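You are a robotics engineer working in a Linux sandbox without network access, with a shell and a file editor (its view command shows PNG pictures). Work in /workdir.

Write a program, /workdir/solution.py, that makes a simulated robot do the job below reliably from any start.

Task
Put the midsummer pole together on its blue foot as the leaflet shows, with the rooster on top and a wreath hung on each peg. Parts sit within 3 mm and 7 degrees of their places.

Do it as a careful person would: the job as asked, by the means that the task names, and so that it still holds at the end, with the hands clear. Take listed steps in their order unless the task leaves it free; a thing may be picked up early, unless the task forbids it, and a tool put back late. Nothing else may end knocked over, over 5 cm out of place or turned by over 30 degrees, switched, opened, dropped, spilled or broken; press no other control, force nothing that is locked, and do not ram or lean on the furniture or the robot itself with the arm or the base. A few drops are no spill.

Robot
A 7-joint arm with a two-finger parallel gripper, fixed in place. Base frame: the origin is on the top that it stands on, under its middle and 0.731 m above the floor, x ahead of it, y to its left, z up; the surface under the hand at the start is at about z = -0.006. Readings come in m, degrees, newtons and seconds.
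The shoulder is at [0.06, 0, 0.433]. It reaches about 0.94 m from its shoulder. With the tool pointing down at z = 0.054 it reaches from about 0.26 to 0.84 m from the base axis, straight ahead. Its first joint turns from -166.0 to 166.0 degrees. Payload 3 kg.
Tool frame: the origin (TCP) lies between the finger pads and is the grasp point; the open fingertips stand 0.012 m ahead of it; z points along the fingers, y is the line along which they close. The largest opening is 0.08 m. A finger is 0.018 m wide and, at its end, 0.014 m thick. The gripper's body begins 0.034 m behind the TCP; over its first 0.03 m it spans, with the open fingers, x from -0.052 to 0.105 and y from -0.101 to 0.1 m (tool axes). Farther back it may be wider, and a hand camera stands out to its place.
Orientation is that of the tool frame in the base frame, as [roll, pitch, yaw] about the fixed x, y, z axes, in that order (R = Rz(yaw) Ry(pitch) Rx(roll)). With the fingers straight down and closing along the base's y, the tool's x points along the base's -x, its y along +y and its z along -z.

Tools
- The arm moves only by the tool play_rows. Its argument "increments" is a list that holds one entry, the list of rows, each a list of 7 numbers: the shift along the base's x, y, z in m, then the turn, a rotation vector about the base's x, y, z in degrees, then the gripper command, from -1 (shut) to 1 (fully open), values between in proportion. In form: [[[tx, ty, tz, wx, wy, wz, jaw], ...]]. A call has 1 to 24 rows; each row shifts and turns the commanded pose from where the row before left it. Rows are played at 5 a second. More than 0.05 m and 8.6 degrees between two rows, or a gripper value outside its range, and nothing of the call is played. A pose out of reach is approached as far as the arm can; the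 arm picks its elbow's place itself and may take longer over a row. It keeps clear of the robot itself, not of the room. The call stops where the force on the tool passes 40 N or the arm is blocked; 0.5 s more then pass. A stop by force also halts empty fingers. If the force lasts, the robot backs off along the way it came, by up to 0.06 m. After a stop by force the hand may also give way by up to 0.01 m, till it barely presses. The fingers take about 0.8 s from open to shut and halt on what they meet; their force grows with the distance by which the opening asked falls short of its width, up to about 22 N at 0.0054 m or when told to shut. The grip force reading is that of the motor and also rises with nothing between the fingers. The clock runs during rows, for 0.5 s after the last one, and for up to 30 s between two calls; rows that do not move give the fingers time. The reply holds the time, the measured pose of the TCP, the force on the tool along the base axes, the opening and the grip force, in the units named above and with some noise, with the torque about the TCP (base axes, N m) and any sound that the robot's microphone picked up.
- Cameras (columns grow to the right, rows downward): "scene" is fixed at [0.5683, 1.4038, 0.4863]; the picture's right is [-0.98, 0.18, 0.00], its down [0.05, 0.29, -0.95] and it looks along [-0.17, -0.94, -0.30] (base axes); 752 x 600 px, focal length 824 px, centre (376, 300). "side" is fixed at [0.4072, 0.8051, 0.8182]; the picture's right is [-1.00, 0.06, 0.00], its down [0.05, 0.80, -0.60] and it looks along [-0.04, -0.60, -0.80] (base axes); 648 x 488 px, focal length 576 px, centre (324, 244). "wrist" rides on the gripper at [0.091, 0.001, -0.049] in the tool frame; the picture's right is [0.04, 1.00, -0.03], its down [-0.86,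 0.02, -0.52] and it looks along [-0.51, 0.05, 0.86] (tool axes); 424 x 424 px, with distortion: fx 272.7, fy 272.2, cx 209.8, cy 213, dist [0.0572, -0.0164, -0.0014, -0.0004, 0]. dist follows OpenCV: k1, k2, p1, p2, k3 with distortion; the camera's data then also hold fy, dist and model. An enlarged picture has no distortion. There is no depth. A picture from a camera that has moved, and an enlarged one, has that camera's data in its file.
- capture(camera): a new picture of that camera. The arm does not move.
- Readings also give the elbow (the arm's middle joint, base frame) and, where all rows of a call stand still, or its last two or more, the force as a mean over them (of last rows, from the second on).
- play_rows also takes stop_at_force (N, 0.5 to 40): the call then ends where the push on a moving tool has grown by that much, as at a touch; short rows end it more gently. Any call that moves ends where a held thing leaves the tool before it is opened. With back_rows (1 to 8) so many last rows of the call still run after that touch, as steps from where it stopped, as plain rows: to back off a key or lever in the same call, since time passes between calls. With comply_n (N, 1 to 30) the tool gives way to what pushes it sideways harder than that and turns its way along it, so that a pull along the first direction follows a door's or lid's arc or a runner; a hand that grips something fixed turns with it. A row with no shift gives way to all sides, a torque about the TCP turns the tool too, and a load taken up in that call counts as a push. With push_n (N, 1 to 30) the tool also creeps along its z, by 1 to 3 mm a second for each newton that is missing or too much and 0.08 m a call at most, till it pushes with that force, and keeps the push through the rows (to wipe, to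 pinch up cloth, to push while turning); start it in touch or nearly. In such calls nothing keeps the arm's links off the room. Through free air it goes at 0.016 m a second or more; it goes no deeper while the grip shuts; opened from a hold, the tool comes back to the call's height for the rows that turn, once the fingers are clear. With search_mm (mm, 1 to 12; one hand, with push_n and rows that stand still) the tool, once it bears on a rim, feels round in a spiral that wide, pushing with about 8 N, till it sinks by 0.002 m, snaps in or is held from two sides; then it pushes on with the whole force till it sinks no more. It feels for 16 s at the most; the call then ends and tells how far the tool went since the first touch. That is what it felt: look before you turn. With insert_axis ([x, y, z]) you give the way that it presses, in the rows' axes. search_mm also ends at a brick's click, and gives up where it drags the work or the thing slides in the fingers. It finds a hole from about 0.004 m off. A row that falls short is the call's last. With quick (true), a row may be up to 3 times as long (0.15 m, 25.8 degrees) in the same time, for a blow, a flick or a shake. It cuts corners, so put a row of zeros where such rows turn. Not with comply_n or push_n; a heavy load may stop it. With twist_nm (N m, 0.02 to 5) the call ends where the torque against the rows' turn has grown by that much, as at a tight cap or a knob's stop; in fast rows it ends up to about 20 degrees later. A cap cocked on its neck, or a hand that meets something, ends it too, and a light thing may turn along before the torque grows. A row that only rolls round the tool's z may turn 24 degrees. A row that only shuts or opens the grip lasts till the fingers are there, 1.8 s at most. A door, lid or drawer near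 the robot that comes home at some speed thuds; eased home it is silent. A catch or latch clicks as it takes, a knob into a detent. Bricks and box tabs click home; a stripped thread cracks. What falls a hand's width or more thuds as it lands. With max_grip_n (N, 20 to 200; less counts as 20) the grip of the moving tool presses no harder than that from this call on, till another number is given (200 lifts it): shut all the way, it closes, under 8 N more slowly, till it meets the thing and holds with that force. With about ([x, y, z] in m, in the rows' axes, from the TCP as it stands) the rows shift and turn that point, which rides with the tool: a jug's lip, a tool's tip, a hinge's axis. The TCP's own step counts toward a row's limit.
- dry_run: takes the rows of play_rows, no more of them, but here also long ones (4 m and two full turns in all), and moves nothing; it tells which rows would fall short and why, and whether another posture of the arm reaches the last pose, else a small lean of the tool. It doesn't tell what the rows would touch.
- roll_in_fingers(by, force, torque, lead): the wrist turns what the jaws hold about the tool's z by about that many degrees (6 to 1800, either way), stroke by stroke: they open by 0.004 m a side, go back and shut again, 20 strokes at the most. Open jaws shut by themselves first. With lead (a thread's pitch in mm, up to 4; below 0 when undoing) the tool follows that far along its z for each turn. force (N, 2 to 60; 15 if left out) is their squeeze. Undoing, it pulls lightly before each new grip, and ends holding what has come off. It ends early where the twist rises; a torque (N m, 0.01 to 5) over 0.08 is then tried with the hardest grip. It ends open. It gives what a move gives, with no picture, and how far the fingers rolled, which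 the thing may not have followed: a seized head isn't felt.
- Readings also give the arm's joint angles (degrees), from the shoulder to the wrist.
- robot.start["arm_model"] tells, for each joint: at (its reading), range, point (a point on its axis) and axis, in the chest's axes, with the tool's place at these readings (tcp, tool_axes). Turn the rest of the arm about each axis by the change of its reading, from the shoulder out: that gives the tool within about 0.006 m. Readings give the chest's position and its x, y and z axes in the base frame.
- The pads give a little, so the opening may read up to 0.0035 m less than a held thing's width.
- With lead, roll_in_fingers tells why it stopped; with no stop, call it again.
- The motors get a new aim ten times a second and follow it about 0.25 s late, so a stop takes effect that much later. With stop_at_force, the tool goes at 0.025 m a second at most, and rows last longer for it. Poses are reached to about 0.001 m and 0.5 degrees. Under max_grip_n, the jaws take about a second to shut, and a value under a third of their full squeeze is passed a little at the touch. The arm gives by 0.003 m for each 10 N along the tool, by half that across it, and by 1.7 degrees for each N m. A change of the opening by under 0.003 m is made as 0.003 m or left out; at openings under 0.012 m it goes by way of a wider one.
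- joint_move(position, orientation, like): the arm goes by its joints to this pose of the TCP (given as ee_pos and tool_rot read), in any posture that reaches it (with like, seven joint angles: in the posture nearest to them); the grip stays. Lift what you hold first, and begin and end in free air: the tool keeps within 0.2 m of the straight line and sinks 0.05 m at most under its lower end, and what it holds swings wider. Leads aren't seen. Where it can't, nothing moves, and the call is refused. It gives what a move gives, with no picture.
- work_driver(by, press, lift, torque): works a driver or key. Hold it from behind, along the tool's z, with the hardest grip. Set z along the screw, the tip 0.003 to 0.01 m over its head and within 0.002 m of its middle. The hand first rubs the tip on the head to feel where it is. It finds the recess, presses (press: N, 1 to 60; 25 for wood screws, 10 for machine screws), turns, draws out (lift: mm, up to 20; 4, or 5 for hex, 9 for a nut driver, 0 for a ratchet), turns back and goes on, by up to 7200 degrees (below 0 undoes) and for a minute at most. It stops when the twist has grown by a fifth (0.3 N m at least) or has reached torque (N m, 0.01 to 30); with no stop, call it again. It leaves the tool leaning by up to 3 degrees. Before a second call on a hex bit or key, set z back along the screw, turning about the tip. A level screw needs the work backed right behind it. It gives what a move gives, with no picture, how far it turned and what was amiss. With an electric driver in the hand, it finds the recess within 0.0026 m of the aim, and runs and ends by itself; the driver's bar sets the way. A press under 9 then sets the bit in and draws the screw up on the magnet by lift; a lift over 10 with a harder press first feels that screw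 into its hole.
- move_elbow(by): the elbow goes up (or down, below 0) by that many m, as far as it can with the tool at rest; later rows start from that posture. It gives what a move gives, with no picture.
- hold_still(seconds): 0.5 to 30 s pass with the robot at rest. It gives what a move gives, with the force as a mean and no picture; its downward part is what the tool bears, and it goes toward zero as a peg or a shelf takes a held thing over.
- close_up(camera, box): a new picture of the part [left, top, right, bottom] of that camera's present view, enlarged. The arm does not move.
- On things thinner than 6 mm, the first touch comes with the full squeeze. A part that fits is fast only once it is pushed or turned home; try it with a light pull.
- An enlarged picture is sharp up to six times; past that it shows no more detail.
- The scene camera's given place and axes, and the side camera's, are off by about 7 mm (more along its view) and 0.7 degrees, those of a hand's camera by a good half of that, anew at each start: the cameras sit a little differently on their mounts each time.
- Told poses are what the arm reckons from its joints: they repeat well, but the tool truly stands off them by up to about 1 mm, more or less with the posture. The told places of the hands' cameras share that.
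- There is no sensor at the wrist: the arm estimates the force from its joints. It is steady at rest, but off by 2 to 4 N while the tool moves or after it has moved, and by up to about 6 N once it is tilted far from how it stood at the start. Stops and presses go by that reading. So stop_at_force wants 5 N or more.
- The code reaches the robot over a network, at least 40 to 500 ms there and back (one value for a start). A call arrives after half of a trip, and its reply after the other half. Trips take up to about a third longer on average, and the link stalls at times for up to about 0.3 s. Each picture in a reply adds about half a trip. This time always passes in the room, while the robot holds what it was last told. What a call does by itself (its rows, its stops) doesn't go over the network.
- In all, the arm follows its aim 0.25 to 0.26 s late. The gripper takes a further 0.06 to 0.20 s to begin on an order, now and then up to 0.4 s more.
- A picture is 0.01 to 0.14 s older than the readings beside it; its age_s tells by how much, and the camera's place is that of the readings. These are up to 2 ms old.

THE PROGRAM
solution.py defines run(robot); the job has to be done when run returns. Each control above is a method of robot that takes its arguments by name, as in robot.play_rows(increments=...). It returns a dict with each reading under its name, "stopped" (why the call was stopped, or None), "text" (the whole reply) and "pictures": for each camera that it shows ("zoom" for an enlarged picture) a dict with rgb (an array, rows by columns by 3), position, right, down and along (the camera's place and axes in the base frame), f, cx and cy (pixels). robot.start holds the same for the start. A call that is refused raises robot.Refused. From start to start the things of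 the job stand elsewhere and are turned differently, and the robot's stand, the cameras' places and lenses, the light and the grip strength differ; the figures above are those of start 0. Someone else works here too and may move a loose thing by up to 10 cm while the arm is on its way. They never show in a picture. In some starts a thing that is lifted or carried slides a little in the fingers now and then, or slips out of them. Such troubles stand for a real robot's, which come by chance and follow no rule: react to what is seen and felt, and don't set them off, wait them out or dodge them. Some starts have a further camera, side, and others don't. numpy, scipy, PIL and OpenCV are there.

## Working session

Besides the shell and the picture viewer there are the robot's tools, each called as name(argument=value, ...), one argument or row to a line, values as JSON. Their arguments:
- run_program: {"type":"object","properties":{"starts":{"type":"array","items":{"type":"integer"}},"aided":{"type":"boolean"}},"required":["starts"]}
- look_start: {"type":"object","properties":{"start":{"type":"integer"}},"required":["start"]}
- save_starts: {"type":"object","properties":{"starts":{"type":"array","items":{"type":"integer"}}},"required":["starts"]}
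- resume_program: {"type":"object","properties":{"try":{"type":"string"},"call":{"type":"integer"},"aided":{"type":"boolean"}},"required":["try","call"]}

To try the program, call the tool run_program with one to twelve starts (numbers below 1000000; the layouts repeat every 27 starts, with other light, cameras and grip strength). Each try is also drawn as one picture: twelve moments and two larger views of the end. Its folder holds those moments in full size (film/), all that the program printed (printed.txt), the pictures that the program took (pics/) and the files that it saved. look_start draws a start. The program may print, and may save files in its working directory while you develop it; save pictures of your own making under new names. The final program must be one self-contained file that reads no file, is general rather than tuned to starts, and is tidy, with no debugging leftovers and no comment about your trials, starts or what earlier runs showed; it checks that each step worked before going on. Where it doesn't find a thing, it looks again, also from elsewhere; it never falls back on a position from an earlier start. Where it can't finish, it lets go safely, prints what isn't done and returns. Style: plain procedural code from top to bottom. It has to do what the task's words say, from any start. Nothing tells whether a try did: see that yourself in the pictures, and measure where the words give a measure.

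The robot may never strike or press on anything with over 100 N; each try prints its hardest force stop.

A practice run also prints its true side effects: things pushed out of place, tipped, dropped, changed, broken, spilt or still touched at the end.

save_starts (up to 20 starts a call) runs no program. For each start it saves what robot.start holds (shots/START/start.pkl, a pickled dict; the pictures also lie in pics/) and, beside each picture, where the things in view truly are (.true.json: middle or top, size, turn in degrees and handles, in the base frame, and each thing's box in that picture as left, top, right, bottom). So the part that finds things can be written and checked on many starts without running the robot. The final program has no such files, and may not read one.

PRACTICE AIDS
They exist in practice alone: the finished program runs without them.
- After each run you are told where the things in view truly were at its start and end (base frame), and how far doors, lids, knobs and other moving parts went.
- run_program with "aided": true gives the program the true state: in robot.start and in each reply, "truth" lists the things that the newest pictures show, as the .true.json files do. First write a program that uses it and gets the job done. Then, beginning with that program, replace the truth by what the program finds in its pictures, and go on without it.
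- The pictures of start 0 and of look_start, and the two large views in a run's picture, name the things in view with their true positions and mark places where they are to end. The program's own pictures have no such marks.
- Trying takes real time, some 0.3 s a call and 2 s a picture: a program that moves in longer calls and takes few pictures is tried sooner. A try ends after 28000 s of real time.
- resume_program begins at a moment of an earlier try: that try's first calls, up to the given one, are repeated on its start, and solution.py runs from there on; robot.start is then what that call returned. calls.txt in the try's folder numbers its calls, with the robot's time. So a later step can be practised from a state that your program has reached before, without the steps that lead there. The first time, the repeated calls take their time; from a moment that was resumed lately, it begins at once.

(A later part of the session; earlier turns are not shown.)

View /workdir/v/a.jpg

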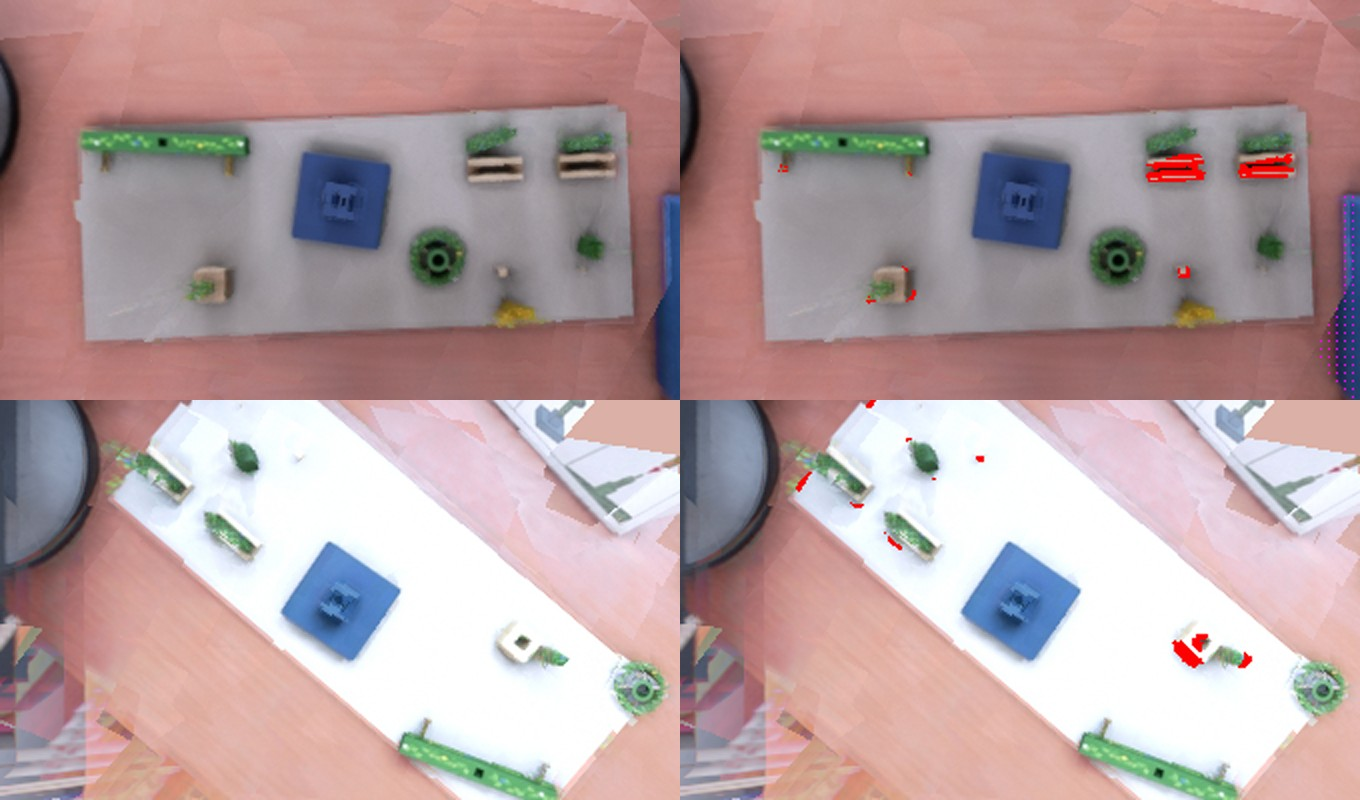

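View /workdir/runs/017_start2/film.png

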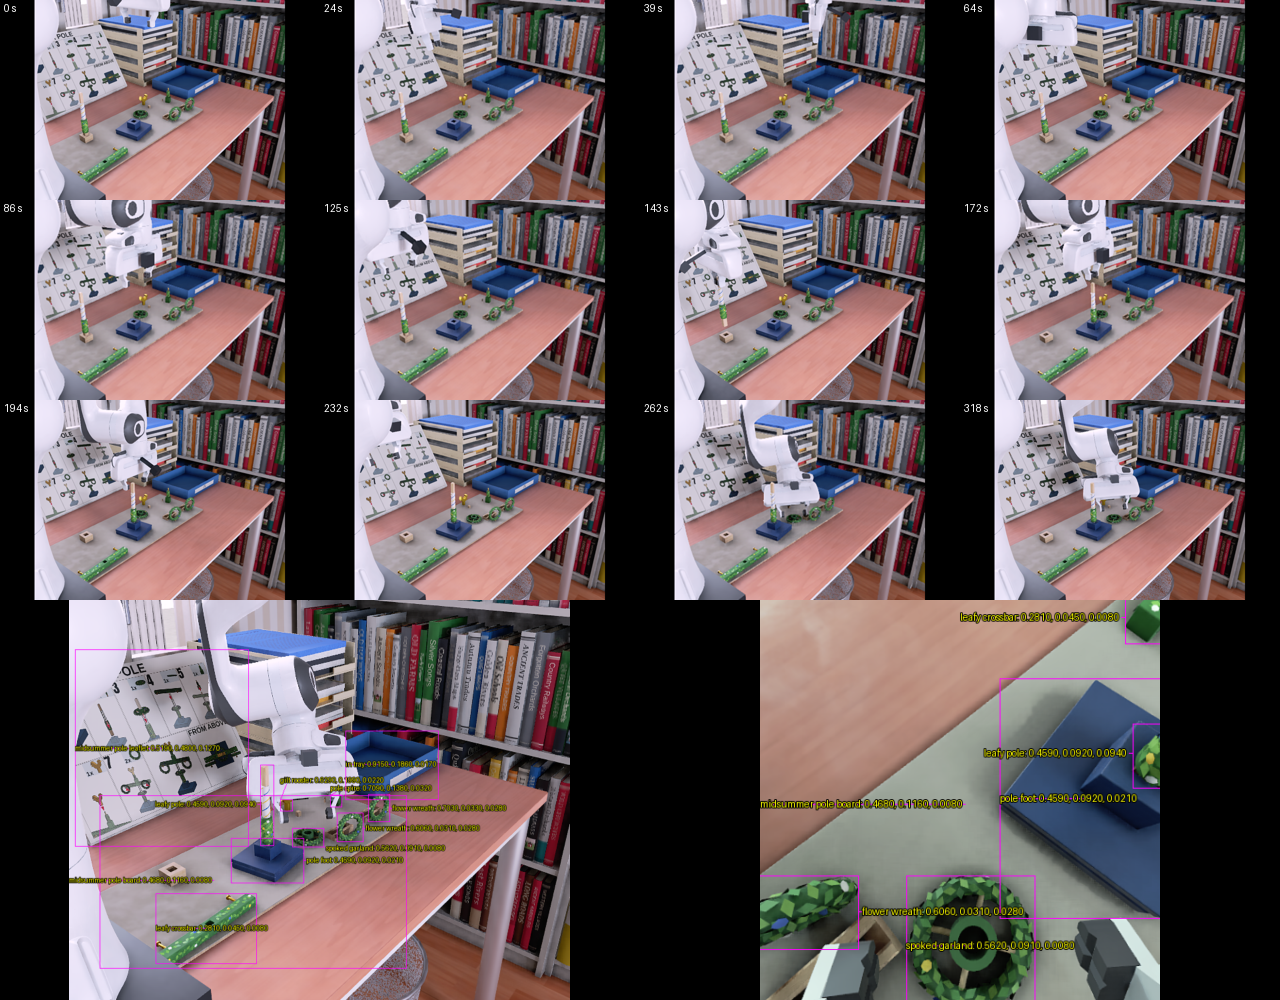

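```bash
cd /workdir && wc -l src/*.py dev/*.py && cat src/a_geometry.py src/b_vision.py
```

```text
  179 src/a_geometry.py
  139 src/b_vision.py
  241 src/c_arm.py
  196 src/d_look.py
  185 src/e_survey.py
  157 src/f_plan.py
  343 src/g_work.py
   28 dev/collect.py
   57 dev/env.py
  101 dev/hooks.py
   47 dev/shape.py
   26 dev/t1.py
   12 dev/t10.py
   11 dev/t11.py
   44 dev/t12.py
   18 dev/t13.py
   19 dev/t2.py
    6 dev/t3.py
   11 dev/t4.py
   29 dev/t5.py
   13 dev/t6.py
   22 dev/t7.py
   23 dev/t8.py
   28 dev/t9.py
 1935 total
"""Put the midsummer pole together on its foot, step by step as the leaflet shows.

The parts are found by their colours and outlines. Each one is measured closely with the
hand's camera before it is gripped, again in the hand, and once more where it has been put.
Poses are 4 x 4 matrices in metres; the shapes of the parts are written in millimetres.
"""
from itertools import product

import cv2
import numpy as np
from scipy.spatial import ConvexHull, cKDTree
from scipy.spatial.transform import Rotation

MM = 0.001
UP = np.array([0.0, 0.0, 1.0])


# ---------------------------------------------------------------- poses

def frame(place=(0, 0, 0), turn=(0, 0, 0)):
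    """A pose from a place in m and a rotation vector in degrees."""
    pose = np.eye(4)
    pose[:3, :3] = cv2.Rodrigues(np.radians(np.array(turn, float)))[0]
    pose[:3, 3] = place
    return pose


def at(x, y, z):
    return frame(np.array([x, y, z]) * MM)


def about(axis, degrees):
    return frame(turn=np.eye(3)["xyz".index(axis)] * degrees)


def inverse(pose):
    return np.linalg.inv(pose)


def carry(pose, points):
    return np.asarray(points) @ pose[:3, :3].T + pose[:3, 3]


def turn_between(a, b):
    """The rotation vector (degrees, outer axes) that takes pose a to pose b."""
    return Rotation.from_matrix(b[:3, :3] @ a[:3, :3].T).as_rotvec(degrees=True)


def apart(a, b):
    """Distance (m) and angle (degrees) between two poses."""
    return np.linalg.norm(a[:3, 3] - b[:3, 3]), np.linalg.norm(turn_between(a, b))


# ---------------------------------------------------------------- the parts

def block(x, y, z, bevel=0.3):
    corners = np.array(list(product(x, y, z)), float)
    inward = np.sign(corners.mean(0) - corners) * bevel
    return np.vstack([corners + inward * (1 - axis) for axis in np.eye(3)])


def squares(*levels):
    return np.array([(x * side / 2, y * side / 2, z) for side, z in levels
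                     for x, y in product((-1, 1), repeat=2)])


def discs(*levels, corners=24):
    angles = np.arange(corners) * 2 * np.pi / corners
    return np.array([(r * np.cos(a), r * np.sin(a), z) for r, z in levels for a in angles])


def slab(outline, thickness):
    return np.array([(x, side * thickness / 2, z) for x, z in outline for side in (-1, 1)])


def around(points, times):
    return [carry(about("z", 360 * k / times), points) for k in range(times)]


def hoop(radius, tube, z):
    section = discs((tube, 0), corners=12)[:, [0, 2, 1]] + (radius, 0, z)
    piece = np.vstack([section, carry(about("z", 22.5), section)])
    return [("leafy", points) for points in around(piece, 16)]


def solid(paint, points):
    """A convex piece with its bounding planes; a flat one is a mere mark on a face."""
    points = np.array(points, float) * MM
    planes = None
    if np.linalg.matrix_rank(points - points[0], tol=1e-6) == 3:
        planes = np.unique(ConvexHull(points).equations.round(6), axis=0)
    return {"paint": paint, "points": points, "planes": planes}


def skin(solids):
    """Points about 3 mm apart all over a part, for the checks of clearance."""
    points = []
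    for piece in solids:
        if piece["planes"] is not None:
            for a, b, c in piece["points"][ConvexHull(piece["points"]).simplices]:
                n = int(max(np.linalg.norm(b - a), np.linalg.norm(c - a)) / (3 * MM)) + 1
                u, v = np.triu_indices(n + 1)
                points.append(a + np.outer(u / n, b - a) + np.outer(1 - v / n, c - a))
    points = np.vstack(points)
    return points[np.unique(np.round(points / (3 * MM)), axis=0, return_index=True)[1]]


PEG_X, PEG_Z = 64, 7.4
PEG = discs((1.9, -9), (1.9, -28.5))[:, [0, 2, 1]]
PEG_HEAD = discs((3.5, -28.5), (3.5, -31))[:, [0, 2, 1]]
SPOKE = discs((1.4, 10), (1.4, 21), corners=8)[:, [2, 0, 1]] + (0, 0, 4.6)
TENON_FACE = np.array([(4.3, y, z) for y in (-4.2, 4.2) for z in (130, 161)])
SHAPES = {
    "foot": [("blue", block((-43, 43), (-43, 43), (0, 18), 0.4)),
             ("blue", block((-16, 16), (-16, 16), (17, 40))),
             ("plain", squares((31.7, 40))), ("hole", squares((12.8, 40)))],
    "pole": [("plain", squares((10, 0), (12, 1.5), (12, 28.3))),
             ("leafy", discs((9, 28.3), (9.55, 33), (9.55, 70), (8.8, 75))),
             ("plain", discs((6.15, 75), (6.15, 130))),
             ("plain", squares((8.5, 130), (8.5, 161), (5.9, 163))),
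             *[("plain", face) for face in around(TENON_FACE, 4)]],
    "garland": [*hoop(23.9, 4.55, 4.55), ("green", discs((10.5, 0), (10.5, 14))),
                ("hole", discs((6.7, 14))), *[("wood", spoke) for spoke in around(SPOKE, 4)]],
    "crossbar": [("green", block((-82.2, 82.2), (-9, 9), (0, 14.8))),
                 ("hole", squares((9.1, 14.8))), ("hole", squares((9.1, 0))),
                 *[("gold", piece + (x, 0, PEG_Z)) for piece in (PEG, PEG_HEAD)
                   for x in (-PEG_X, PEG_X)]],
    "spire": [("green", block((-9, 9), (-9, 9), (0, 22.8))),
              ("leafy", discs((6.5, 22.8), (6.5, 45))), ("green", discs((6.1, 45), (6.1, 49), (5, 50))),
              ("gold", discs((2, 50), (2, 61.5), (1, 63)))],
    "rooster": [("gold", discs((6.1, 0), (6.1, 16))),
                *[("gold", slab(outline, 12)) for outline in (
                    [(-6.2, 16), (6, 16), (12, 21), (14, 29), (-13.5, 25), (-11.5, 20)],
                    [(3.8, 27), (14, 28), (14.8, 37), (14.4, 41), (10.6, 41.8), (7.1, 40.3)],
                    [(14, 33), (18.3, 35.3), (14, 37.6)],
                    [(-3, 27), (-7.7, 35.2), (-11.7, 38.4), (-17.6, 37.9), (-19.8, 32), (-18.8, 25)])]],
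    "wreath": hoop(22.1, 4.9, 0),
}
SOLIDS = {kind: [solid(*piece) for piece in pieces] for kind, pieces in SHAPES.items()}
SKIN = {kind: skin(solids) for kind, solids in SOLIDS.items()}
BOARD_HALF, BOARD_THICKNESS = np.array([0.28, 0.11]), 0.006

# The leaflet's steps: what each part goes onto, where it ends on that, and how far it slides on.
SEATS = {
    "pole": ("foot", at(0, 0, 12), 28),
    "garland": ("pole", at(0, 0, 75), 88),
    "crossbar": ("pole", at(0, 0, 130), 33),
    "spire": ("crossbar", at(0, 0, 15), 18),
    "rooster": ("spire", at(0, 0, 50), 13),
    "first wreath": ("crossbar", at(-PEG_X, -19, PEG_Z - 15.7), 0),
    "second wreath": ("crossbar", at(PEG_X, -19, PEG_Z - 15.7), 0),
}
QUARTERS = np.array([about("z", angle) for angle in range(0, 360, 90)])
# The turns that leave each part as it is.
ALIKE = {"foot": QUARTERS, "pole": QUARTERS, "garland": QUARTERS, "spire": QUARTERS,
         "crossbar": QUARTERS[:1], "rooster": QUARTERS[:1],
         "wreath": np.array([about("x", flip) @ about("z", angle) for flip in (0, 180) for angle in range(0, 360, 15)])}
# How each part may rest, upright first: its tilt, and the turn about the vertical that repeats it.
RESTS = {
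    "foot": [(np.eye(4), 90)],
    "pole": [(np.eye(4), 90), (about("y", 90), 360)],
    "garland": [(np.eye(4), 90)],
    "crossbar": [(np.eye(4), 360), (about("x", -90), 180)],
    "spire": [(np.eye(4), 90), (about("y", 90), 360)],
    "rooster": [(np.eye(4), 360), (about("x", 90), 360), (about("x", -90), 360)],
    "wreath": [(about("x", 90), 180), (np.eye(4), 1)],
}


def kind_of(name):
    return name.split()[-1]


def skin_of(name, pose):
    return carry(pose, SKIN[kind_of(name)])


def middle_of(name, pose):
    return skin_of(name, pose).mean(0)


# ---------------------------------------------------------------- fitting outlines to pictures

GREEN, BLUE, GOLD, DARK, WARM = range(5)
# For each paint: the colour map that falls at its outline, and how true that outline is (mm).
PAINTS = {"green": (GREEN, 0.15), "leafy": (GREEN, 0.5), "blue": (BLUE, 0.2), "gold": (GOLD, 0.2),
          "hole": (DARK, 0.15), "wood": (WARM, 0.25), "plain": (-1, 0.2)}


def colour_maps(rgb):
    """How green, blue, golden, dark and warm each pixel is."""
    r, g, b = np.moveaxis(np.asarray(rgb, np.float32), -1, 0)
    level = np.maximum(np.maximum(r, g), b) + 15
    return np.stack([np.clip((g - np.maximum(r, b)) / level / 0.2, 0, 1),
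                     np.clip(np.minimum(b - r, 3 * (b - g)) / level / 0.45, 0, 1),
                     np.clip((np.minimum(r, g) - b - 2 * np.maximum(g - r, 0)) / level / 0.6, 0, 1),
                     -0.6 * np.log(level),
                     np.clip((r - g) / level / 0.3, -1, 1)], axis=-1)


def pixels(view, points):
    """Where points, given in the camera's own frame, lie in its picture."""
    return view["centre"] + view["f"] * points[..., :2] / np.maximum(points[..., 2:], 0.01)


def in_picture(view, spots, border=0.0):
    size = np.array(view["rgb"].shape[1::-1])
    return np.all((spots >= border) & (spots <= size - 1 - border), axis=-1)


def ray_entry(piece, origin, rays):
    """At what multiple of each ray a convex piece is entered; infinite if it is missed."""
    entry = np.full(len(rays), np.inf)
    middle = piece["points"].mean(0)
    radius = np.linalg.norm(piece["points"] - middle, axis=1).max()
    toward = middle - origin
    near = toward @ toward - (rays @ toward) ** 2 / (rays ** 2).sum(1) < radius ** 2
    if near.any():
        slope = rays[near] @ piece["planes"][:, :3].T + 1e-12
        t = -(piece["planes"][:, :3] @ origin + piece["planes"][:, 3]) / slope
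        first, last = np.where(slope < 0, t, 0).max(1), np.where(slope > 0, t, np.inf).min(1)
        entry[near] = np.where(first < last, first, np.inf)
    return entry


def outline(view, kind, pose, others):
    """Samples along the visible outline of a part; all poses are in the camera's frame."""
    samples = []
    for index, piece in enumerate(SOLIDS[kind]):
        spots = pixels(view, carry(pose, piece["points"]))
        ring = cv2.convexHull(spots.astype(np.float32), returnPoints=False)[:, 0]
        if cv2.contourArea(spots[ring].astype(np.float32)) < 4:
            continue
        after = np.roll(ring, -1)
        sides = spots[after] - spots[ring]
        lengths = np.linalg.norm(sides, axis=1)
        ends = np.cumsum(lengths)
        way = np.arange(1, ends[-1], 5.0)
        side = np.searchsorted(ends, way)
        share = ((ends[side] - way) / lengths[side])[:, None]
        points = share * piece["points"][ring[side]] + (1 - share) * piece["points"][after[side]]
        normals = sides[side][:, ::-1] * (1, -1) / lengths[side, None]
        samples.append(np.c_[points, normals, np.tile((index, *PAINTS[piece["paint"]]), (len(way), 1))])
    samples = np.vstack(samples + [np.zeros((0, 8))])
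    samples = samples[in_picture(view, pixels(view, carry(pose, samples[:, :3])), 3)]
    points = carry(pose, samples[:, :3])
    outward = np.c_[samples[:, 3:5], np.zeros(len(samples))]
    rays = np.vstack([points - 0.4 * MM * outward, points + 0.7 * MM * outward])
    ahead = 1 - 2.5 * MM / np.linalg.norm(points, axis=1)
    keep = np.ones(len(samples), bool)
    for number, (solids, place) in enumerate([(SOLIDS[kind], pose), *others]):
        origin, turned = inverse(place)[:3, 3], rays @ place[:3, :3]
        for index, piece in enumerate(solids):
            if piece["planes"] is not None:
                inner, outer = ray_entry(piece, origin, turned).reshape(2, -1)
                colour = PAINTS[piece["paint"]][0]
                merged = np.isfinite(outer) & (samples[:, 6] == colour) & (colour >= 0)
                own = (samples[:, 5] == index) & (number == 0)
                keep &= own | ~(merged | (np.minimum(inner, outer) < ahead))
    return samples[keep]


def edges_across(view, spots, normals, colours, reach):
    """Offsets (pixels) and strengths of the edges that cross each sample's normal."""
    step = max(0.7, reach / 14)
    offsets = np.arange(-16, 17) * step
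    image = cv2.GaussianBlur(view["rgb"].astype(np.float32), (0, 0), 0.7 * step)
    strip = 0
    for aside in (-1.5, 0, 1.5):
        line = (spots + aside * normals[:, ::-1] * (1, -1))[:, None] + offsets[:, None] * normals[:, None]
        strip = strip + cv2.remap(image, line.astype(np.float32), None, cv2.INTER_LINEAR,
                                  borderMode=cv2.BORDER_REPLICATE) / 3
    change = np.linalg.norm(strip[:, 2:] - strip[:, :-2], axis=2) / 60
    tint = colour_maps(strip)[np.arange(len(spots)), :, colours]
    fall = np.maximum(tint[:, :-2] - tint[:, 2:], 0) * 3
    response = np.where(colours[:, None] < 0, 1.5 * change, np.sqrt(change * fall))
    left, middle, right = response[:, :-2], response[:, 1:-1], response[:, 2:]
    peak = (middle > left) & (middle >= right)
    shift = np.where(peak, 0.5 * (left - right) / np.minimum(left - 2 * middle + right, -1e-9), 0)
    return offsets[2:-2] + shift * step, peak * middle ** 2 / (middle ** 2 + 0.3 ** 2)


def fit_outline(views, placed, spread, reaches):
    """Fit the numbers x of placed(x, view), the part's pose in each view's camera frame.

    spread holds how far each number may be from zero, reaches how far (mm) edges are sought in
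    each round. Returns x and, for each view, the share of the outline that lies on edges.
    """
    spread = np.array(spread, float)
    x = np.zeros(len(spread))
    for reach in reaches:
        shares, terms = np.zeros(len(views)), []
        for number, view in enumerate(views):
            pose = placed(x * spread, view)
            samples = outline(view, view["kind"], pose, view["others"])
            if len(samples) < 10:
                continue
            points, normals = samples[:, :3], samples[:, 3:5]
            spots = pixels(view, carry(pose, points))
            scale = view["f"] * MM / np.median(carry(pose, points)[:, 2])
            moved = [pixels(view, carry(placed((x + d) * spread, view), points)) for d in 0.01 * np.eye(len(x))]
            slopes = ((moved - spots) * normals).sum(2).T / 0.01
            offsets, strengths = edges_across(view, spots, normals, samples[:, 6].astype(int), reach * scale)
            terms.append((number, slopes, offsets, strengths, np.hypot(0.5, samples[:, 7] * scale), reach * scale))
        step = np.zeros(len(x))
        for narrowing in (0.6, 0.5, 0.4, 0.3, 0.2, 0.15):
            matrix, vector = np.eye(len(x)), -x
            for number, slopes, offsets, strengths, noise, span in terms:
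                window = np.hypot(narrowing * span, 1.5 * noise)
                votes = strengths * np.exp(-0.5 * ((offsets - (slopes @ step)[:, None]) / window[:, None]) ** 2)
                best = np.arange(len(votes)), votes.argmax(1)
                weights = votes[best] / (noise ** 2 + (0.05 * span) ** 2) * min(1, 30 / len(votes))
                matrix = matrix + slopes.T @ (slopes * weights[:, None])
                vector = vector + slopes.T @ (weights * offsets[best])
                shares[number] = votes[best].mean()
            step = np.linalg.solve(matrix, vector)
        x = x + step
    return x * spread, shares
```

```bash
cd /workdir && cat src/c_arm.py src/d_look.py
```

```text
# ---------------------------------------------------------------- the arm: reach and clearance

SHOULDER = np.array([0.06, 0.0])
STAND = solid("plain", block((-205, 160), (-135, 230), (65, 103)))
STAND_POINTS = np.array([(x, y, z) for x in np.linspace(-205, 160, 25) for y in np.linspace(-135, 230, 25)
                         for z in (65, 103)]) * MM
SAFE_HEIGHT = 0.33
FINGER = np.array([[(-9, 9), (0, 14.5), (-6, 12)], [(-9, 9), (5, 20), (-14, -6)], [(-11, 11), (8, 26), (-34, -14)]])
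HAND = np.array([[(-21, 21), (-102, 102), (-105, -34)], [(-53, -20), (-20, 20), (-85, -43)],
                 [(72, 112), (-20, 20), (-88, -43)], [(20, 80), (-8, 8), (-100, -70)],
                 [(-46, 85), (-88, 105), (-148, -100)], [(-47, 47), (-47, 47), (-280, -148)]])
FINGERS = 2 * len(FINGER)


def hand_boxes(opening):
    """The hand as boxes (mm, tool frame), the fingers first."""
    finger = FINGER + np.array([[0], [opening / MM / 2], [0]])
    return np.vstack([finger, np.sort(finger * [[1], [-1], [1]]), HAND])


def box_distances(boxes, points):
    """The least distance (m) of each box to points that are given in the boxes' frame."""
    boxes, points = boxes.astype(np.float32), np.ascontiguousarray(points.T / MM, np.float32)
    x, y, z = (np.maximum(boxes[:, axis, :1] - points[axis], points[axis] - boxes[:, axis, 1:]) for axis in range(3))
    outside = np.sqrt(np.maximum(x, 0) ** 2 + np.maximum(y, 0) ** 2 + np.maximum(z, 0) ** 2)
    return (outside + np.minimum(np.maximum(np.maximum(x, y), z), 0)).min(1, initial=100.0) * MM


def arm_chain(w, joints):
    """The tool's pose, and a point and the axis of each joint, at these joint angles."""
    model = w["robot"].start["arm_model"]
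    pose, points, axes = frame(w["robot"].start["chest position"]), [], []
    for axis, point, change in zip(np.array(model["axis"]), model["point"], joints - model["at"]):
        points.append(carry(pose, point))
        axes.append(pose[:3, :3] @ axis)
        turn = frame(turn=axis * change)
        turn[:3, 3] = point - turn[:3, :3] @ point
        pose = pose @ turn
    tool = frame(model["tcp"])
    tool[:3, :3] = np.transpose(model["tool_axes"])
    return pose @ tool, np.array(points), np.array(axes)


def posture(w, pose):
    """Joint angles with the elbow up that reach a pose, or None."""
    limits = np.array(w["robot"].start["arm_model"]["range"])
    wrist = carry(pose, (0, 0, -0.21))[:2] - SHOULDER
    if np.linalg.norm(wrist) < 0.235:
        return None
    azimuth = np.degrees(np.arctan2(wrist[1], wrist[0]))
    heading = np.degrees(np.arctan2(pose[0, 1] + pose[1, 0], pose[0, 0] - pose[1, 1]))
    middle = limits[6].mean()
    joints = np.array([azimuth, 20, 0, 135, 0, 25, (azimuth - heading - middle) % 360 - 180 + middle])
    freedom = np.array([1, 1, 0.1, 1, 1, 1, 1])
    for _ in range(25):
        tool, points, axes = arm_chain(w, joints)
        error = np.r_[pose[:3, 3] - tool[:3, 3], 0.3 * np.radians(turn_between(tool, pose))]
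        if np.linalg.norm(error) < 3e-4:
            spare = np.minimum(joints - limits[:, 0], limits[:, 1] - joints)
            return joints if np.all(spare > (8, 8, 8, 3, 8, 6, 10)) and joints[3] > 35 else None
        slopes = np.vstack([np.cross(axes, tool[:3, 3] - points).T, 0.3 * axes.T]) * freedom
        change = np.degrees(freedom * (slopes.T @ np.linalg.solve(slopes @ slopes.T + 1e-4 * np.eye(6), error)))
        joints = joints + change * min(1, 25 / np.abs(change).max())
    return None


def obstacles(w, but=None):
    """Points on everything known that the hand must not touch."""
    return np.vstack([STAND_POINTS, w["clutter"], *[
        skin_of(name, pose) for name, pose in w["poses"].items() if name not in (but, w["held"])]])


def hand_gaps(tool, opening, points):
    """The room left by the points round the fingers, and round the rest of the hand."""
    gaps = box_distances(hand_boxes(opening), carry(inverse(tool), points))
    return gaps[:FINGERS].min(), gaps[FINGERS:].min()


def hand_corners(tool, opening):
    return carry(tool, hand_boxes(opening)[:, range(3), list(product((0, 1), repeat=3))] * MM)


def hand_heights(tools, opening):
    """How high the lowest corner of each of the hand's boxes is, at one pose of the tool or many."""
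    return (hand_boxes(opening) * MM * tools[..., None, 2, :3, None]).min(-1).sum(-1) + tools[..., None, 2, 3]


def forearm_gap(w, joints, points):
    """The room left by the points round the wrist and forearm, taken as a row of balls."""
    _, places, axes = arm_chain(w, joints)
    wrist, back, aside = places[5], -axes[4], axes[5]
    balls = [(wrist, 0.058), (wrist + 0.04 * aside, 0.058), (wrist + 0.08 * aside, 0.056),
             (wrist + 0.09 * aside + 0.07 * back, 0.04), (wrist + 0.08 * aside + 0.13 * back, 0.04),
             (wrist + 0.05 * aside + 0.18 * back, 0.056), (wrist + 0.23 * back, 0.065)]
    return min(np.linalg.norm(points - middle, axis=1).min() - radius for middle, radius in balls)


def overreach(w, tool):
    """How deep the hand dips into the unchecked room beside the strip where the parts lie."""
    points = hand_corners(tool, 0.04).reshape(-1, 3)
    a, b = w["strip"]
    along = np.clip((points[:, :2] - a) @ (b - a) / ((b - a) @ (b - a) + 1e-9), 0, 1)
    aside = np.linalg.norm(points[:, :2] - a - along[:, None] * (b - a), axis=1)
    return max(0.0, (np.minimum(3.5 * (aside - 0.15), 0.29) - (points[:, 2] - w["ground"])).max())


def room(w, tool, joints, points):
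    """The least room round the hand, the forearm and what is held."""
    gap = min(*hand_gaps(tool, w["reading"]["width"], points), forearm_gap(w, joints, points),
              hand_heights(tool, w["reading"]["width"]).min() - w["ground"] - 0.015)
    if w["held"]:
        pose, shape = tool @ w["grip"], SKIN[kind_of(w["held"])]
        bounds = np.c_[shape.min(0), shape.max(0)][None] / MM
        gap = min(gap, box_distances(bounds, carry(inverse(pose), points))[0],
                  carry(pose, shape)[:, 2].min() - w["ground"] - 0.015)
    return gap


# ---------------------------------------------------------------- moving

class Trouble(Exception):
    """A step did not work out."""


def pose_read(reading):
    pose = frame(reading["ee_pos"])
    pose[:3, :3] = Rotation.from_euler("xyz", reading["tool_rot"], degrees=True).as_matrix()
    return pose


def tool_pose(w):
    return pose_read(w["reading"])


def note(w, reading):
    """Keep the newest readings, and notice when the held part is gone."""
    w["reading"] = reading
    if w["held"] and reading["width"] < 0.5 * w["held width"]:
        name, w["held"] = w["held"], None
        del w["poses"][name]
        raise Trouble(f"the {name} slipped out of the fingers")


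def play(w, steps, **options):
    """Play rows of shift and turn with the present grip; returns why they stopped, if they did."""
    rows = [[*map(float, step), w["opening"] / 0.04 - 1] for step in steps]
    for first in range(0, len(rows), 24):
        note(w, w["robot"].play_rows(increments=[rows[first:first + 24]], **options))
        if w["reading"]["stopped"]:
            break
    return w["reading"]["stopped"]


def rows_between(start, goal, stride):
    whole = np.r_[goal[:3, 3] - start[:3, 3], turn_between(start, goal)]
    count = int(max(np.linalg.norm(whole[:3]) / stride, np.linalg.norm(whole[3:]) / 6)) + 1
    return [whole / count] * count


def glide(w, goal, stride=0.015, **options):
    """Move the tool straight to a pose."""
    return play(w, rows_between(tool_pose(w), goal, stride) + [np.zeros(6)], **options)


def set_opening(w, opening):
    w["opening"] = float(np.clip(opening, 0, 0.08))
    play(w, np.zeros((2, 6)))


def above(w, pose, height):
    """A reachable pose at that height over the given one, shifted or rolled if need be."""
    outward = np.r_[pose[:2, 3] - SHOULDER, 0]
    for shift, roll in product((0, 0.03, -0.03, 0.06, -0.06, 0.1, -0.1, 0.15, 0.2), (0, 25, -25)):
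        way = outward / np.linalg.norm(outward) * shift + UP * max(0, height - pose[2, 3])
        high = frame(way) @ pose @ about("z", roll)
        if posture(w, high) is not None:
            return high
    return pose


def leg_is_clear(w, leg, points, ends, margin):
    """Whether the arm keeps a margin between two postures; near its tight ends less will do."""
    steps = int((np.abs(leg[1] - leg[0]) / (2, 2, 3, 2, 6, 6, 8)).max()) + 3
    for joints in np.linspace(*leg, steps)[1:]:
        tool = arm_chain(w, joints)[0]
        wanted = min(margin, *[gap - 0.004 + 0.1 * apart(tool, pose)[0] for pose, gap, _ in ends])
        if room(w, tool, joints, points) < wanted or overreach(w, tool) > max(dip for _, _, dip in ends) + 0.03:
            return False
    return True


def route_to(w, goal):
    """Poses and postures that lead to a pose over whatever stands in the way; none if there is no way."""
    points = obstacles(w)
    stops = [(tool_pose(w), np.array(w["reading"]["joint angles"], float)), (goal, posture(w, goal))]
    if stops[1][1] is None:
        return []
    ends = [(pose, room(w, pose, joints, points), overreach(w, pose)) for pose, joints in stops]
    if leg_is_clear(w, (stops[0][1], stops[1][1]), points, ends, 0.03):
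        return stops[1:]
    trees, chance = [[[stop]] for stop in stops], np.random.default_rng(0)
    for turn, height, side in product(range(30), (0.14, 0.22, SAFE_HEIGHT, SAFE_HEIGHT + 0.1, 0, 0.09), (0, 1)):
        path = trees[side][chance.integers(len(trees[side])) if turn % 2 else 0]
        (pose, joints), margin = path[-1], max(0.008, 0.03 - 0.003 * turn)
        x, y, angle = chance.normal(0, (0.04, 0.04, 20)) * (turn > 0)
        via = frame(pose[:3, 3] + (x, y, 0), UP * angle) @ frame(-pose[:3, 3]) @ pose
        via = above(w, via, height)
        path = path + [(via, posture(w, via))]
        if path[-1][1] is not None and leg_is_clear(w, (joints, path[-1][1]), points, ends, margin):
            trees[side].append(path)
            for other in trees[1 - side][:6]:
                if leg_is_clear(w, (path[-1][1], other[-1][1]), points, ends, margin):
                    return other[1:] + path[::-1] if side else path[1:] + other[::-1]
    return []


def travel(w, goal):
    """Go to a pose by the joints, in steps so short that the arm keeps to the checked way."""
    route = route_to(w, goal)
    if not route:
        raise Trouble("there is no clear way")
    for pose, end in route:
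        start = np.array(w["reading"]["joint angles"], float)
        steps = int((np.abs(end - start) / (18, 18, 20, 18, 30, 30, 40)).max()) + 1
        for joints in np.linspace(start, end, steps + 1)[1:-1]:
            swing(w, arm_chain(w, joints)[0], joints)
        swing(w, pose, end)


def swing(w, pose, joints):
    if np.abs(joints - w["reading"]["joint angles"]).max() < 8 and np.all(apart(tool_pose(w), pose) < np.array([MM, 1])):
        return
    angles = Rotation.from_matrix(pose[:3, :3]).as_euler("xyz", degrees=True)
    try:
        note(w, w["robot"].joint_move(position=pose[:3, 3].tolist(), orientation=angles.tolist(), like=joints.tolist()))
    except w["robot"].Refused:
        glide(w, pose, 0.025)
    if w["reading"]["stopped"] or apart(tool_pose(w), pose)[0] > 0.01:
        raise Trouble(f"a move fell short ({w['reading']['stopped']})")


# ---------------------------------------------------------------- looking

def told_pose(picture):
    pose = frame(picture["position"])
    pose[:3, :3] = Rotation.from_matrix(np.c_[picture["right"], picture["down"], picture["along"]]).as_matrix()
    return pose


def take_view(w, camera, points=None, margin=0.006):
    """A picture without distortion: of all that the camera sees, or enlarged round some points."""
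    first = w["robot"].start["pictures"][camera]
    size = np.array(first["rgb"].shape[1::-1])
    low, high = np.zeros(2), size
    if points is not None:
        told = tool_pose(w) @ w["mount"] if camera == "wrist" else told_pose(first)
        local = carry(inverse(told @ w["fixes"][camera]), points)
        flat = np.clip(local[:, :2] / np.maximum(local[:, 2:], 0.01), -1, 1)
        flat *= 1 + first.get("dist", [0])[0] * (flat ** 2).sum(1, keepdims=True)
        spots = np.clip(flat * first["f"] + (first["cx"], first["cy"]), 0, size)
        extent = np.ptp(spots, axis=0) + 2 * margin * first["f"] / max(np.median(local[:, 2]), 0.05)
        half = size * np.clip((extent / size).max(), 1 / 6, 1) / 2
        middle = np.clip((spots.min(0) + spots.max(0)) / 2, half, size - half)
        low, high = middle - half, middle + half
    picture = w["robot"].close_up(camera=camera, box=[int(round(v)) for v in (*low, *high)])["pictures"]["zoom"]
    told = told_pose(picture)
    return {"camera": camera, "rgb": np.asarray(picture["rgb"]), "f": picture["f"], "told": told,
            "centre": np.array([picture["cx"], picture["cy"]]) - 0.5, "clock": w["reading"]["clock"],
            "tool": told @ inverse(w["mount"]) if camera == "wrist" else tool_pose(w),
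            "hand": [solid("plain", block(*box)) for box in hand_boxes(w["reading"]["width"])
                     [:FINGERS if camera == "wrist" else None]]}


def eye(w, view):
    """The pose that takes base coordinates to those of the view's camera."""
    return inverse(view["told"] @ w["fixes"][view["camera"]])


def with_others(w, view, name):
    """The view, with everything that may hide the named part."""
    bodies = [(view["hand"], view["tool"]), ([STAND], np.eye(4))]
    for other, pose in w["poses"].items():
        if other != name:
            bodies.append((SOLIDS[kind_of(other)], view["tool"] @ w["grip"] if other == w["held"] else pose))
    return {**view, "kind": kind_of(name), "others": [(solids, eye(w, view) @ pose) for solids, pose in bodies]}


def unhidden(bodies, points):
    """Which points are in plain sight of a camera at the origin."""
    clear = np.ones(len(points), bool)
    for solids, pose in bodies:
        origin, rays = inverse(pose)[:3, 3], points @ pose[:3, :3]
        for piece in solids:
            if piece["planes"] is not None:
                clear &= ray_entry(piece, origin, rays) > 0.99
    return clear


def measure(w, name, pose, views, spread, reaches=(4, 2, 1, 1)):
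    """Refine a part's pose on the views; returns it and how well it fits each of them.

    spread is how far it may shift (mm) and turn (degrees) along the axes of the base.
    The arm's readings are slightly off in each posture, so older views may shift a little.
    """
    pivot = frame(middle_of(name, pose))
    rest = inverse(pivot) @ pose
    older = sorted({view["clock"] for view in views})[:-1]
    views = [{**with_others(w, view, name), "pivot": eye(w, view) @ pivot} for view in views]

    def placed(x, view):
        seen = view["pivot"] @ frame(x[:3] * MM, x[3:6]) @ rest
        if view["clock"] in older:
            seen[:3, 3] += x[6:].reshape(-1, 3)[older.index(view["clock"])] * MM
        return seen

    x, shares = fit_outline(views, placed, [*spread, *[0.4] * 3 * len(older)], reaches)
    return pivot @ frame(x[:3] * MM, x[3:6]) @ rest, shares


def pointing(heading, tilt):
    """The hand turned downward, with its camera toward the heading and raised by the tilt."""
    return about("z", heading) @ about("x", 180) @ about("y", tilt)


def aimed(w, spot, heading, tilt, distance):
    """The tool's pose at which the hand's camera has the spot in view from that distance."""
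    tool = pointing(heading, tilt)
    return frame(spot - carry(tool @ w["mount"], np.array([0, -0.15, 1]) * distance)) @ tool


def go_and_face(w, name, target, distance, avoid=()):
    """Take the hand's camera to where it sees the target points, and not as in the given views."""
    points, middle, here = obstacles(w), target.mean(0), np.array(w["reading"]["joint angles"])
    bodies = [([STAND], np.eye(4))] + [(SOLIDS[kind_of(other)], pose) for other, pose in w["poses"].items()
                                      if other not in (name, w["held"])]
    found = []
    for farther in (0, 0.05, 0.11, 0.18):
        for heading, tilt in product(range(0, 360, 30), (0, -15, 20, 40)):
            tool = aimed(w, middle, heading, tilt, distance + farther)
            joints = posture(w, tool) if tool[2, 3] > w["ground"] + 0.095 else None
            if joints is None or room(w, tool, joints, points) < 0.025:
                continue
            camera = inverse(tool @ w["mount"])
            seen = unhidden([(solids, camera @ pose) for solids, pose in bodies],
                            carry(camera, target[::len(target) // 12 + 1])).mean()
            repeated = sum(max(0, 1 - np.linalg.norm(camera[2, :3] - eye(w, view)[2, :3]) / 0.6) for view in avoid)
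            found.append((np.abs(joints - here).max() / 150 + abs(tilt) / 25 + 15 * farther + 8 * (1 - seen)
                          + 60 * overreach(w, tool) + 5 * repeated, tool))
        if found and min(cost for cost, _ in found) < 1.5 + 15 * farther:
            break
    for _, tool in sorted(found, key=lambda entry: entry[0])[:4]:
        if route_to(w, tool):
            return travel(w, tool)
    raise Trouble("there is no place to look from")


# ---------------------------------------------------------------- finding the parts

COLOUR = {"foot": BLUE, "rooster": GOLD}
CELL = 1.5 * MM


def coloured_spots(w, colour, views, centre, radius):
    """Places on the desk where the views show something of that colour."""
    ticks = np.arange(-radius, radius, 0.004)
    grid = np.stack(np.meshgrid(centre[0] + ticks, centre[1] + ticks), axis=-1)
    best = np.zeros(grid.shape[:2], np.float32)
    grain, heights = (8, [0.018]) if colour == BLUE else (2, [0.008, 0.028, 0.05])
    for height in heights:
        points = np.dstack([grid, np.full(best.shape, w["ground"] + height)])
        total, count = np.zeros_like(best), np.zeros_like(best)
        for view in views:
            spots = pixels(view, carry(eye(w, view), points)).astype(np.float32)
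            total += cv2.remap(colour_maps(view["rgb"])[..., colour], spots, None, cv2.INTER_LINEAR)
            count += in_picture(view, spots)
        agreed = (total / np.maximum(count, min(2, len(views)))) ** 2
        best = np.maximum(best, cv2.GaussianBlur(agreed, (0, 0), grain) - 0.7 * cv2.GaussianBlur(agreed, (0, 0), 5 * grain))
    best = cv2.GaussianBlur(best, (0, 0), 0.75 * grain)
    reach = np.linalg.norm(grid - SHOULDER, axis=2)
    peaks = (best == cv2.dilate(best, np.ones((11, 11)))) & (best > 0.03) & (reach > 0.12) & (reach < 0.88)
    return grid[peaks][np.argsort(-best[peaks])][:30]


def coloured_core(kind):
    """The pieces of a part that have its telling colour, and their middle."""
    pieces = [piece["points"] for piece in SOLIDS[kind] if PAINTS[piece["paint"]][0] == COLOUR.get(kind, GREEN)]
    return pieces, np.vstack(pieces).mean(0)


def match_near(w, kind, turns, spot, views):
    """The resting pose near a spot whose silhouette stands out best in the part's colour."""
    colour, (pieces, core) = COLOUR.get(kind, GREEN), coloured_core(kind)
    half = int(np.linalg.norm(np.vstack(pieces) - core, axis=1).max() * 1.15 / CELL) + 5
    shifts = np.array(list(product(np.arange(-20, 21) * CELL, np.arange(-20, 21) * CELL, [0])))
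    height = w["ground"] + carry(turns[0], core)[2] - skin_of(kind, turns[0])[:, 2].min()
    middle, patches = np.r_[spot, height], []
    for view in views:
        camera = eye(w, view)
        local = carry(camera, middle)
        if in_picture(view, pixels(view, local)) and unhidden(
                [(view["hand"], camera @ view["tool"]), ([STAND], camera)], local[None])[0]:
            scale, origin = local[2] / view["f"] / CELL, pixels(view, local)
            warp = np.c_[np.eye(2) * scale, half + 30 - origin * scale]
            patch = cv2.warpAffine(cv2.GaussianBlur(view["rgb"], (0, 0), 0.35 / scale), warp, (2 * half + 61,) * 2)
            lookup = np.round((pixels(view, carry(camera, middle + shifts)) - origin) * scale).astype(int)
            patches.append((view, camera, scale, origin, colour_maps(patch)[..., colour], np.clip(lookup + 30, 0, 60)))
    best = (0.0, np.eye(4))
    for turn in turns if patches else []:
        pose, scores = frame(middle - carry(turn, core)) @ turn, []
        for view, camera, scale, origin, patch, lookup in patches:
            mask = np.zeros((2 * half + 1,) * 2, np.float32)
            for points in pieces:
                spots = (pixels(view, carry(camera @ pose, points)) - origin) * scale + half
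                cv2.fillConvexPoly(mask, cv2.convexHull(np.round(spots * 16).astype(np.int32)), 1, cv2.LINE_8, 4)
            rim = cv2.dilate(mask, np.ones((7, 7))) - mask
            pattern = mask / max(mask.sum(), 1) - rim / max(rim.sum(), 1)
            scores.append(cv2.matchTemplate(patch, pattern, cv2.TM_CCORR)[lookup[:, 1], lookup[:, 0]])
        scores = np.sum(scores, axis=0) / max(len(scores), min(2, len(views)))
        if scores.max() > best[0]:
            best = (scores.max(), frame(shifts[scores.argmax()]) @ pose)
    return best


def candidates(w, kind, views, spots, rests):
    """Likely poses of a kind of part near the spots, with their scores, the best first."""
    found = []
    for spot, rest in product(spots, rests):
        tilt, period = RESTS[kind][rest]
        stride = 90 if rest == 0 and kind in ("pole", "garland", "spire") else 10 if kind == "crossbar" else 15
        turns = [about("z", angle) @ tilt for angle in range(0, 180 if kind == "crossbar" else period, stride)]
        score, pose = match_near(w, kind, turns, spot, views)
        if score > 0.15:
            turns = [about("z", angle) @ frame(-pose[:3, 3]) @ pose for angle in (-8, -4, 0, 4, 8)]
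            found.append(match_near(w, kind, turns, carry(pose, coloured_core(kind)[1])[:2], views))
    return sorted(found, key=lambda entry: -entry[0])
```

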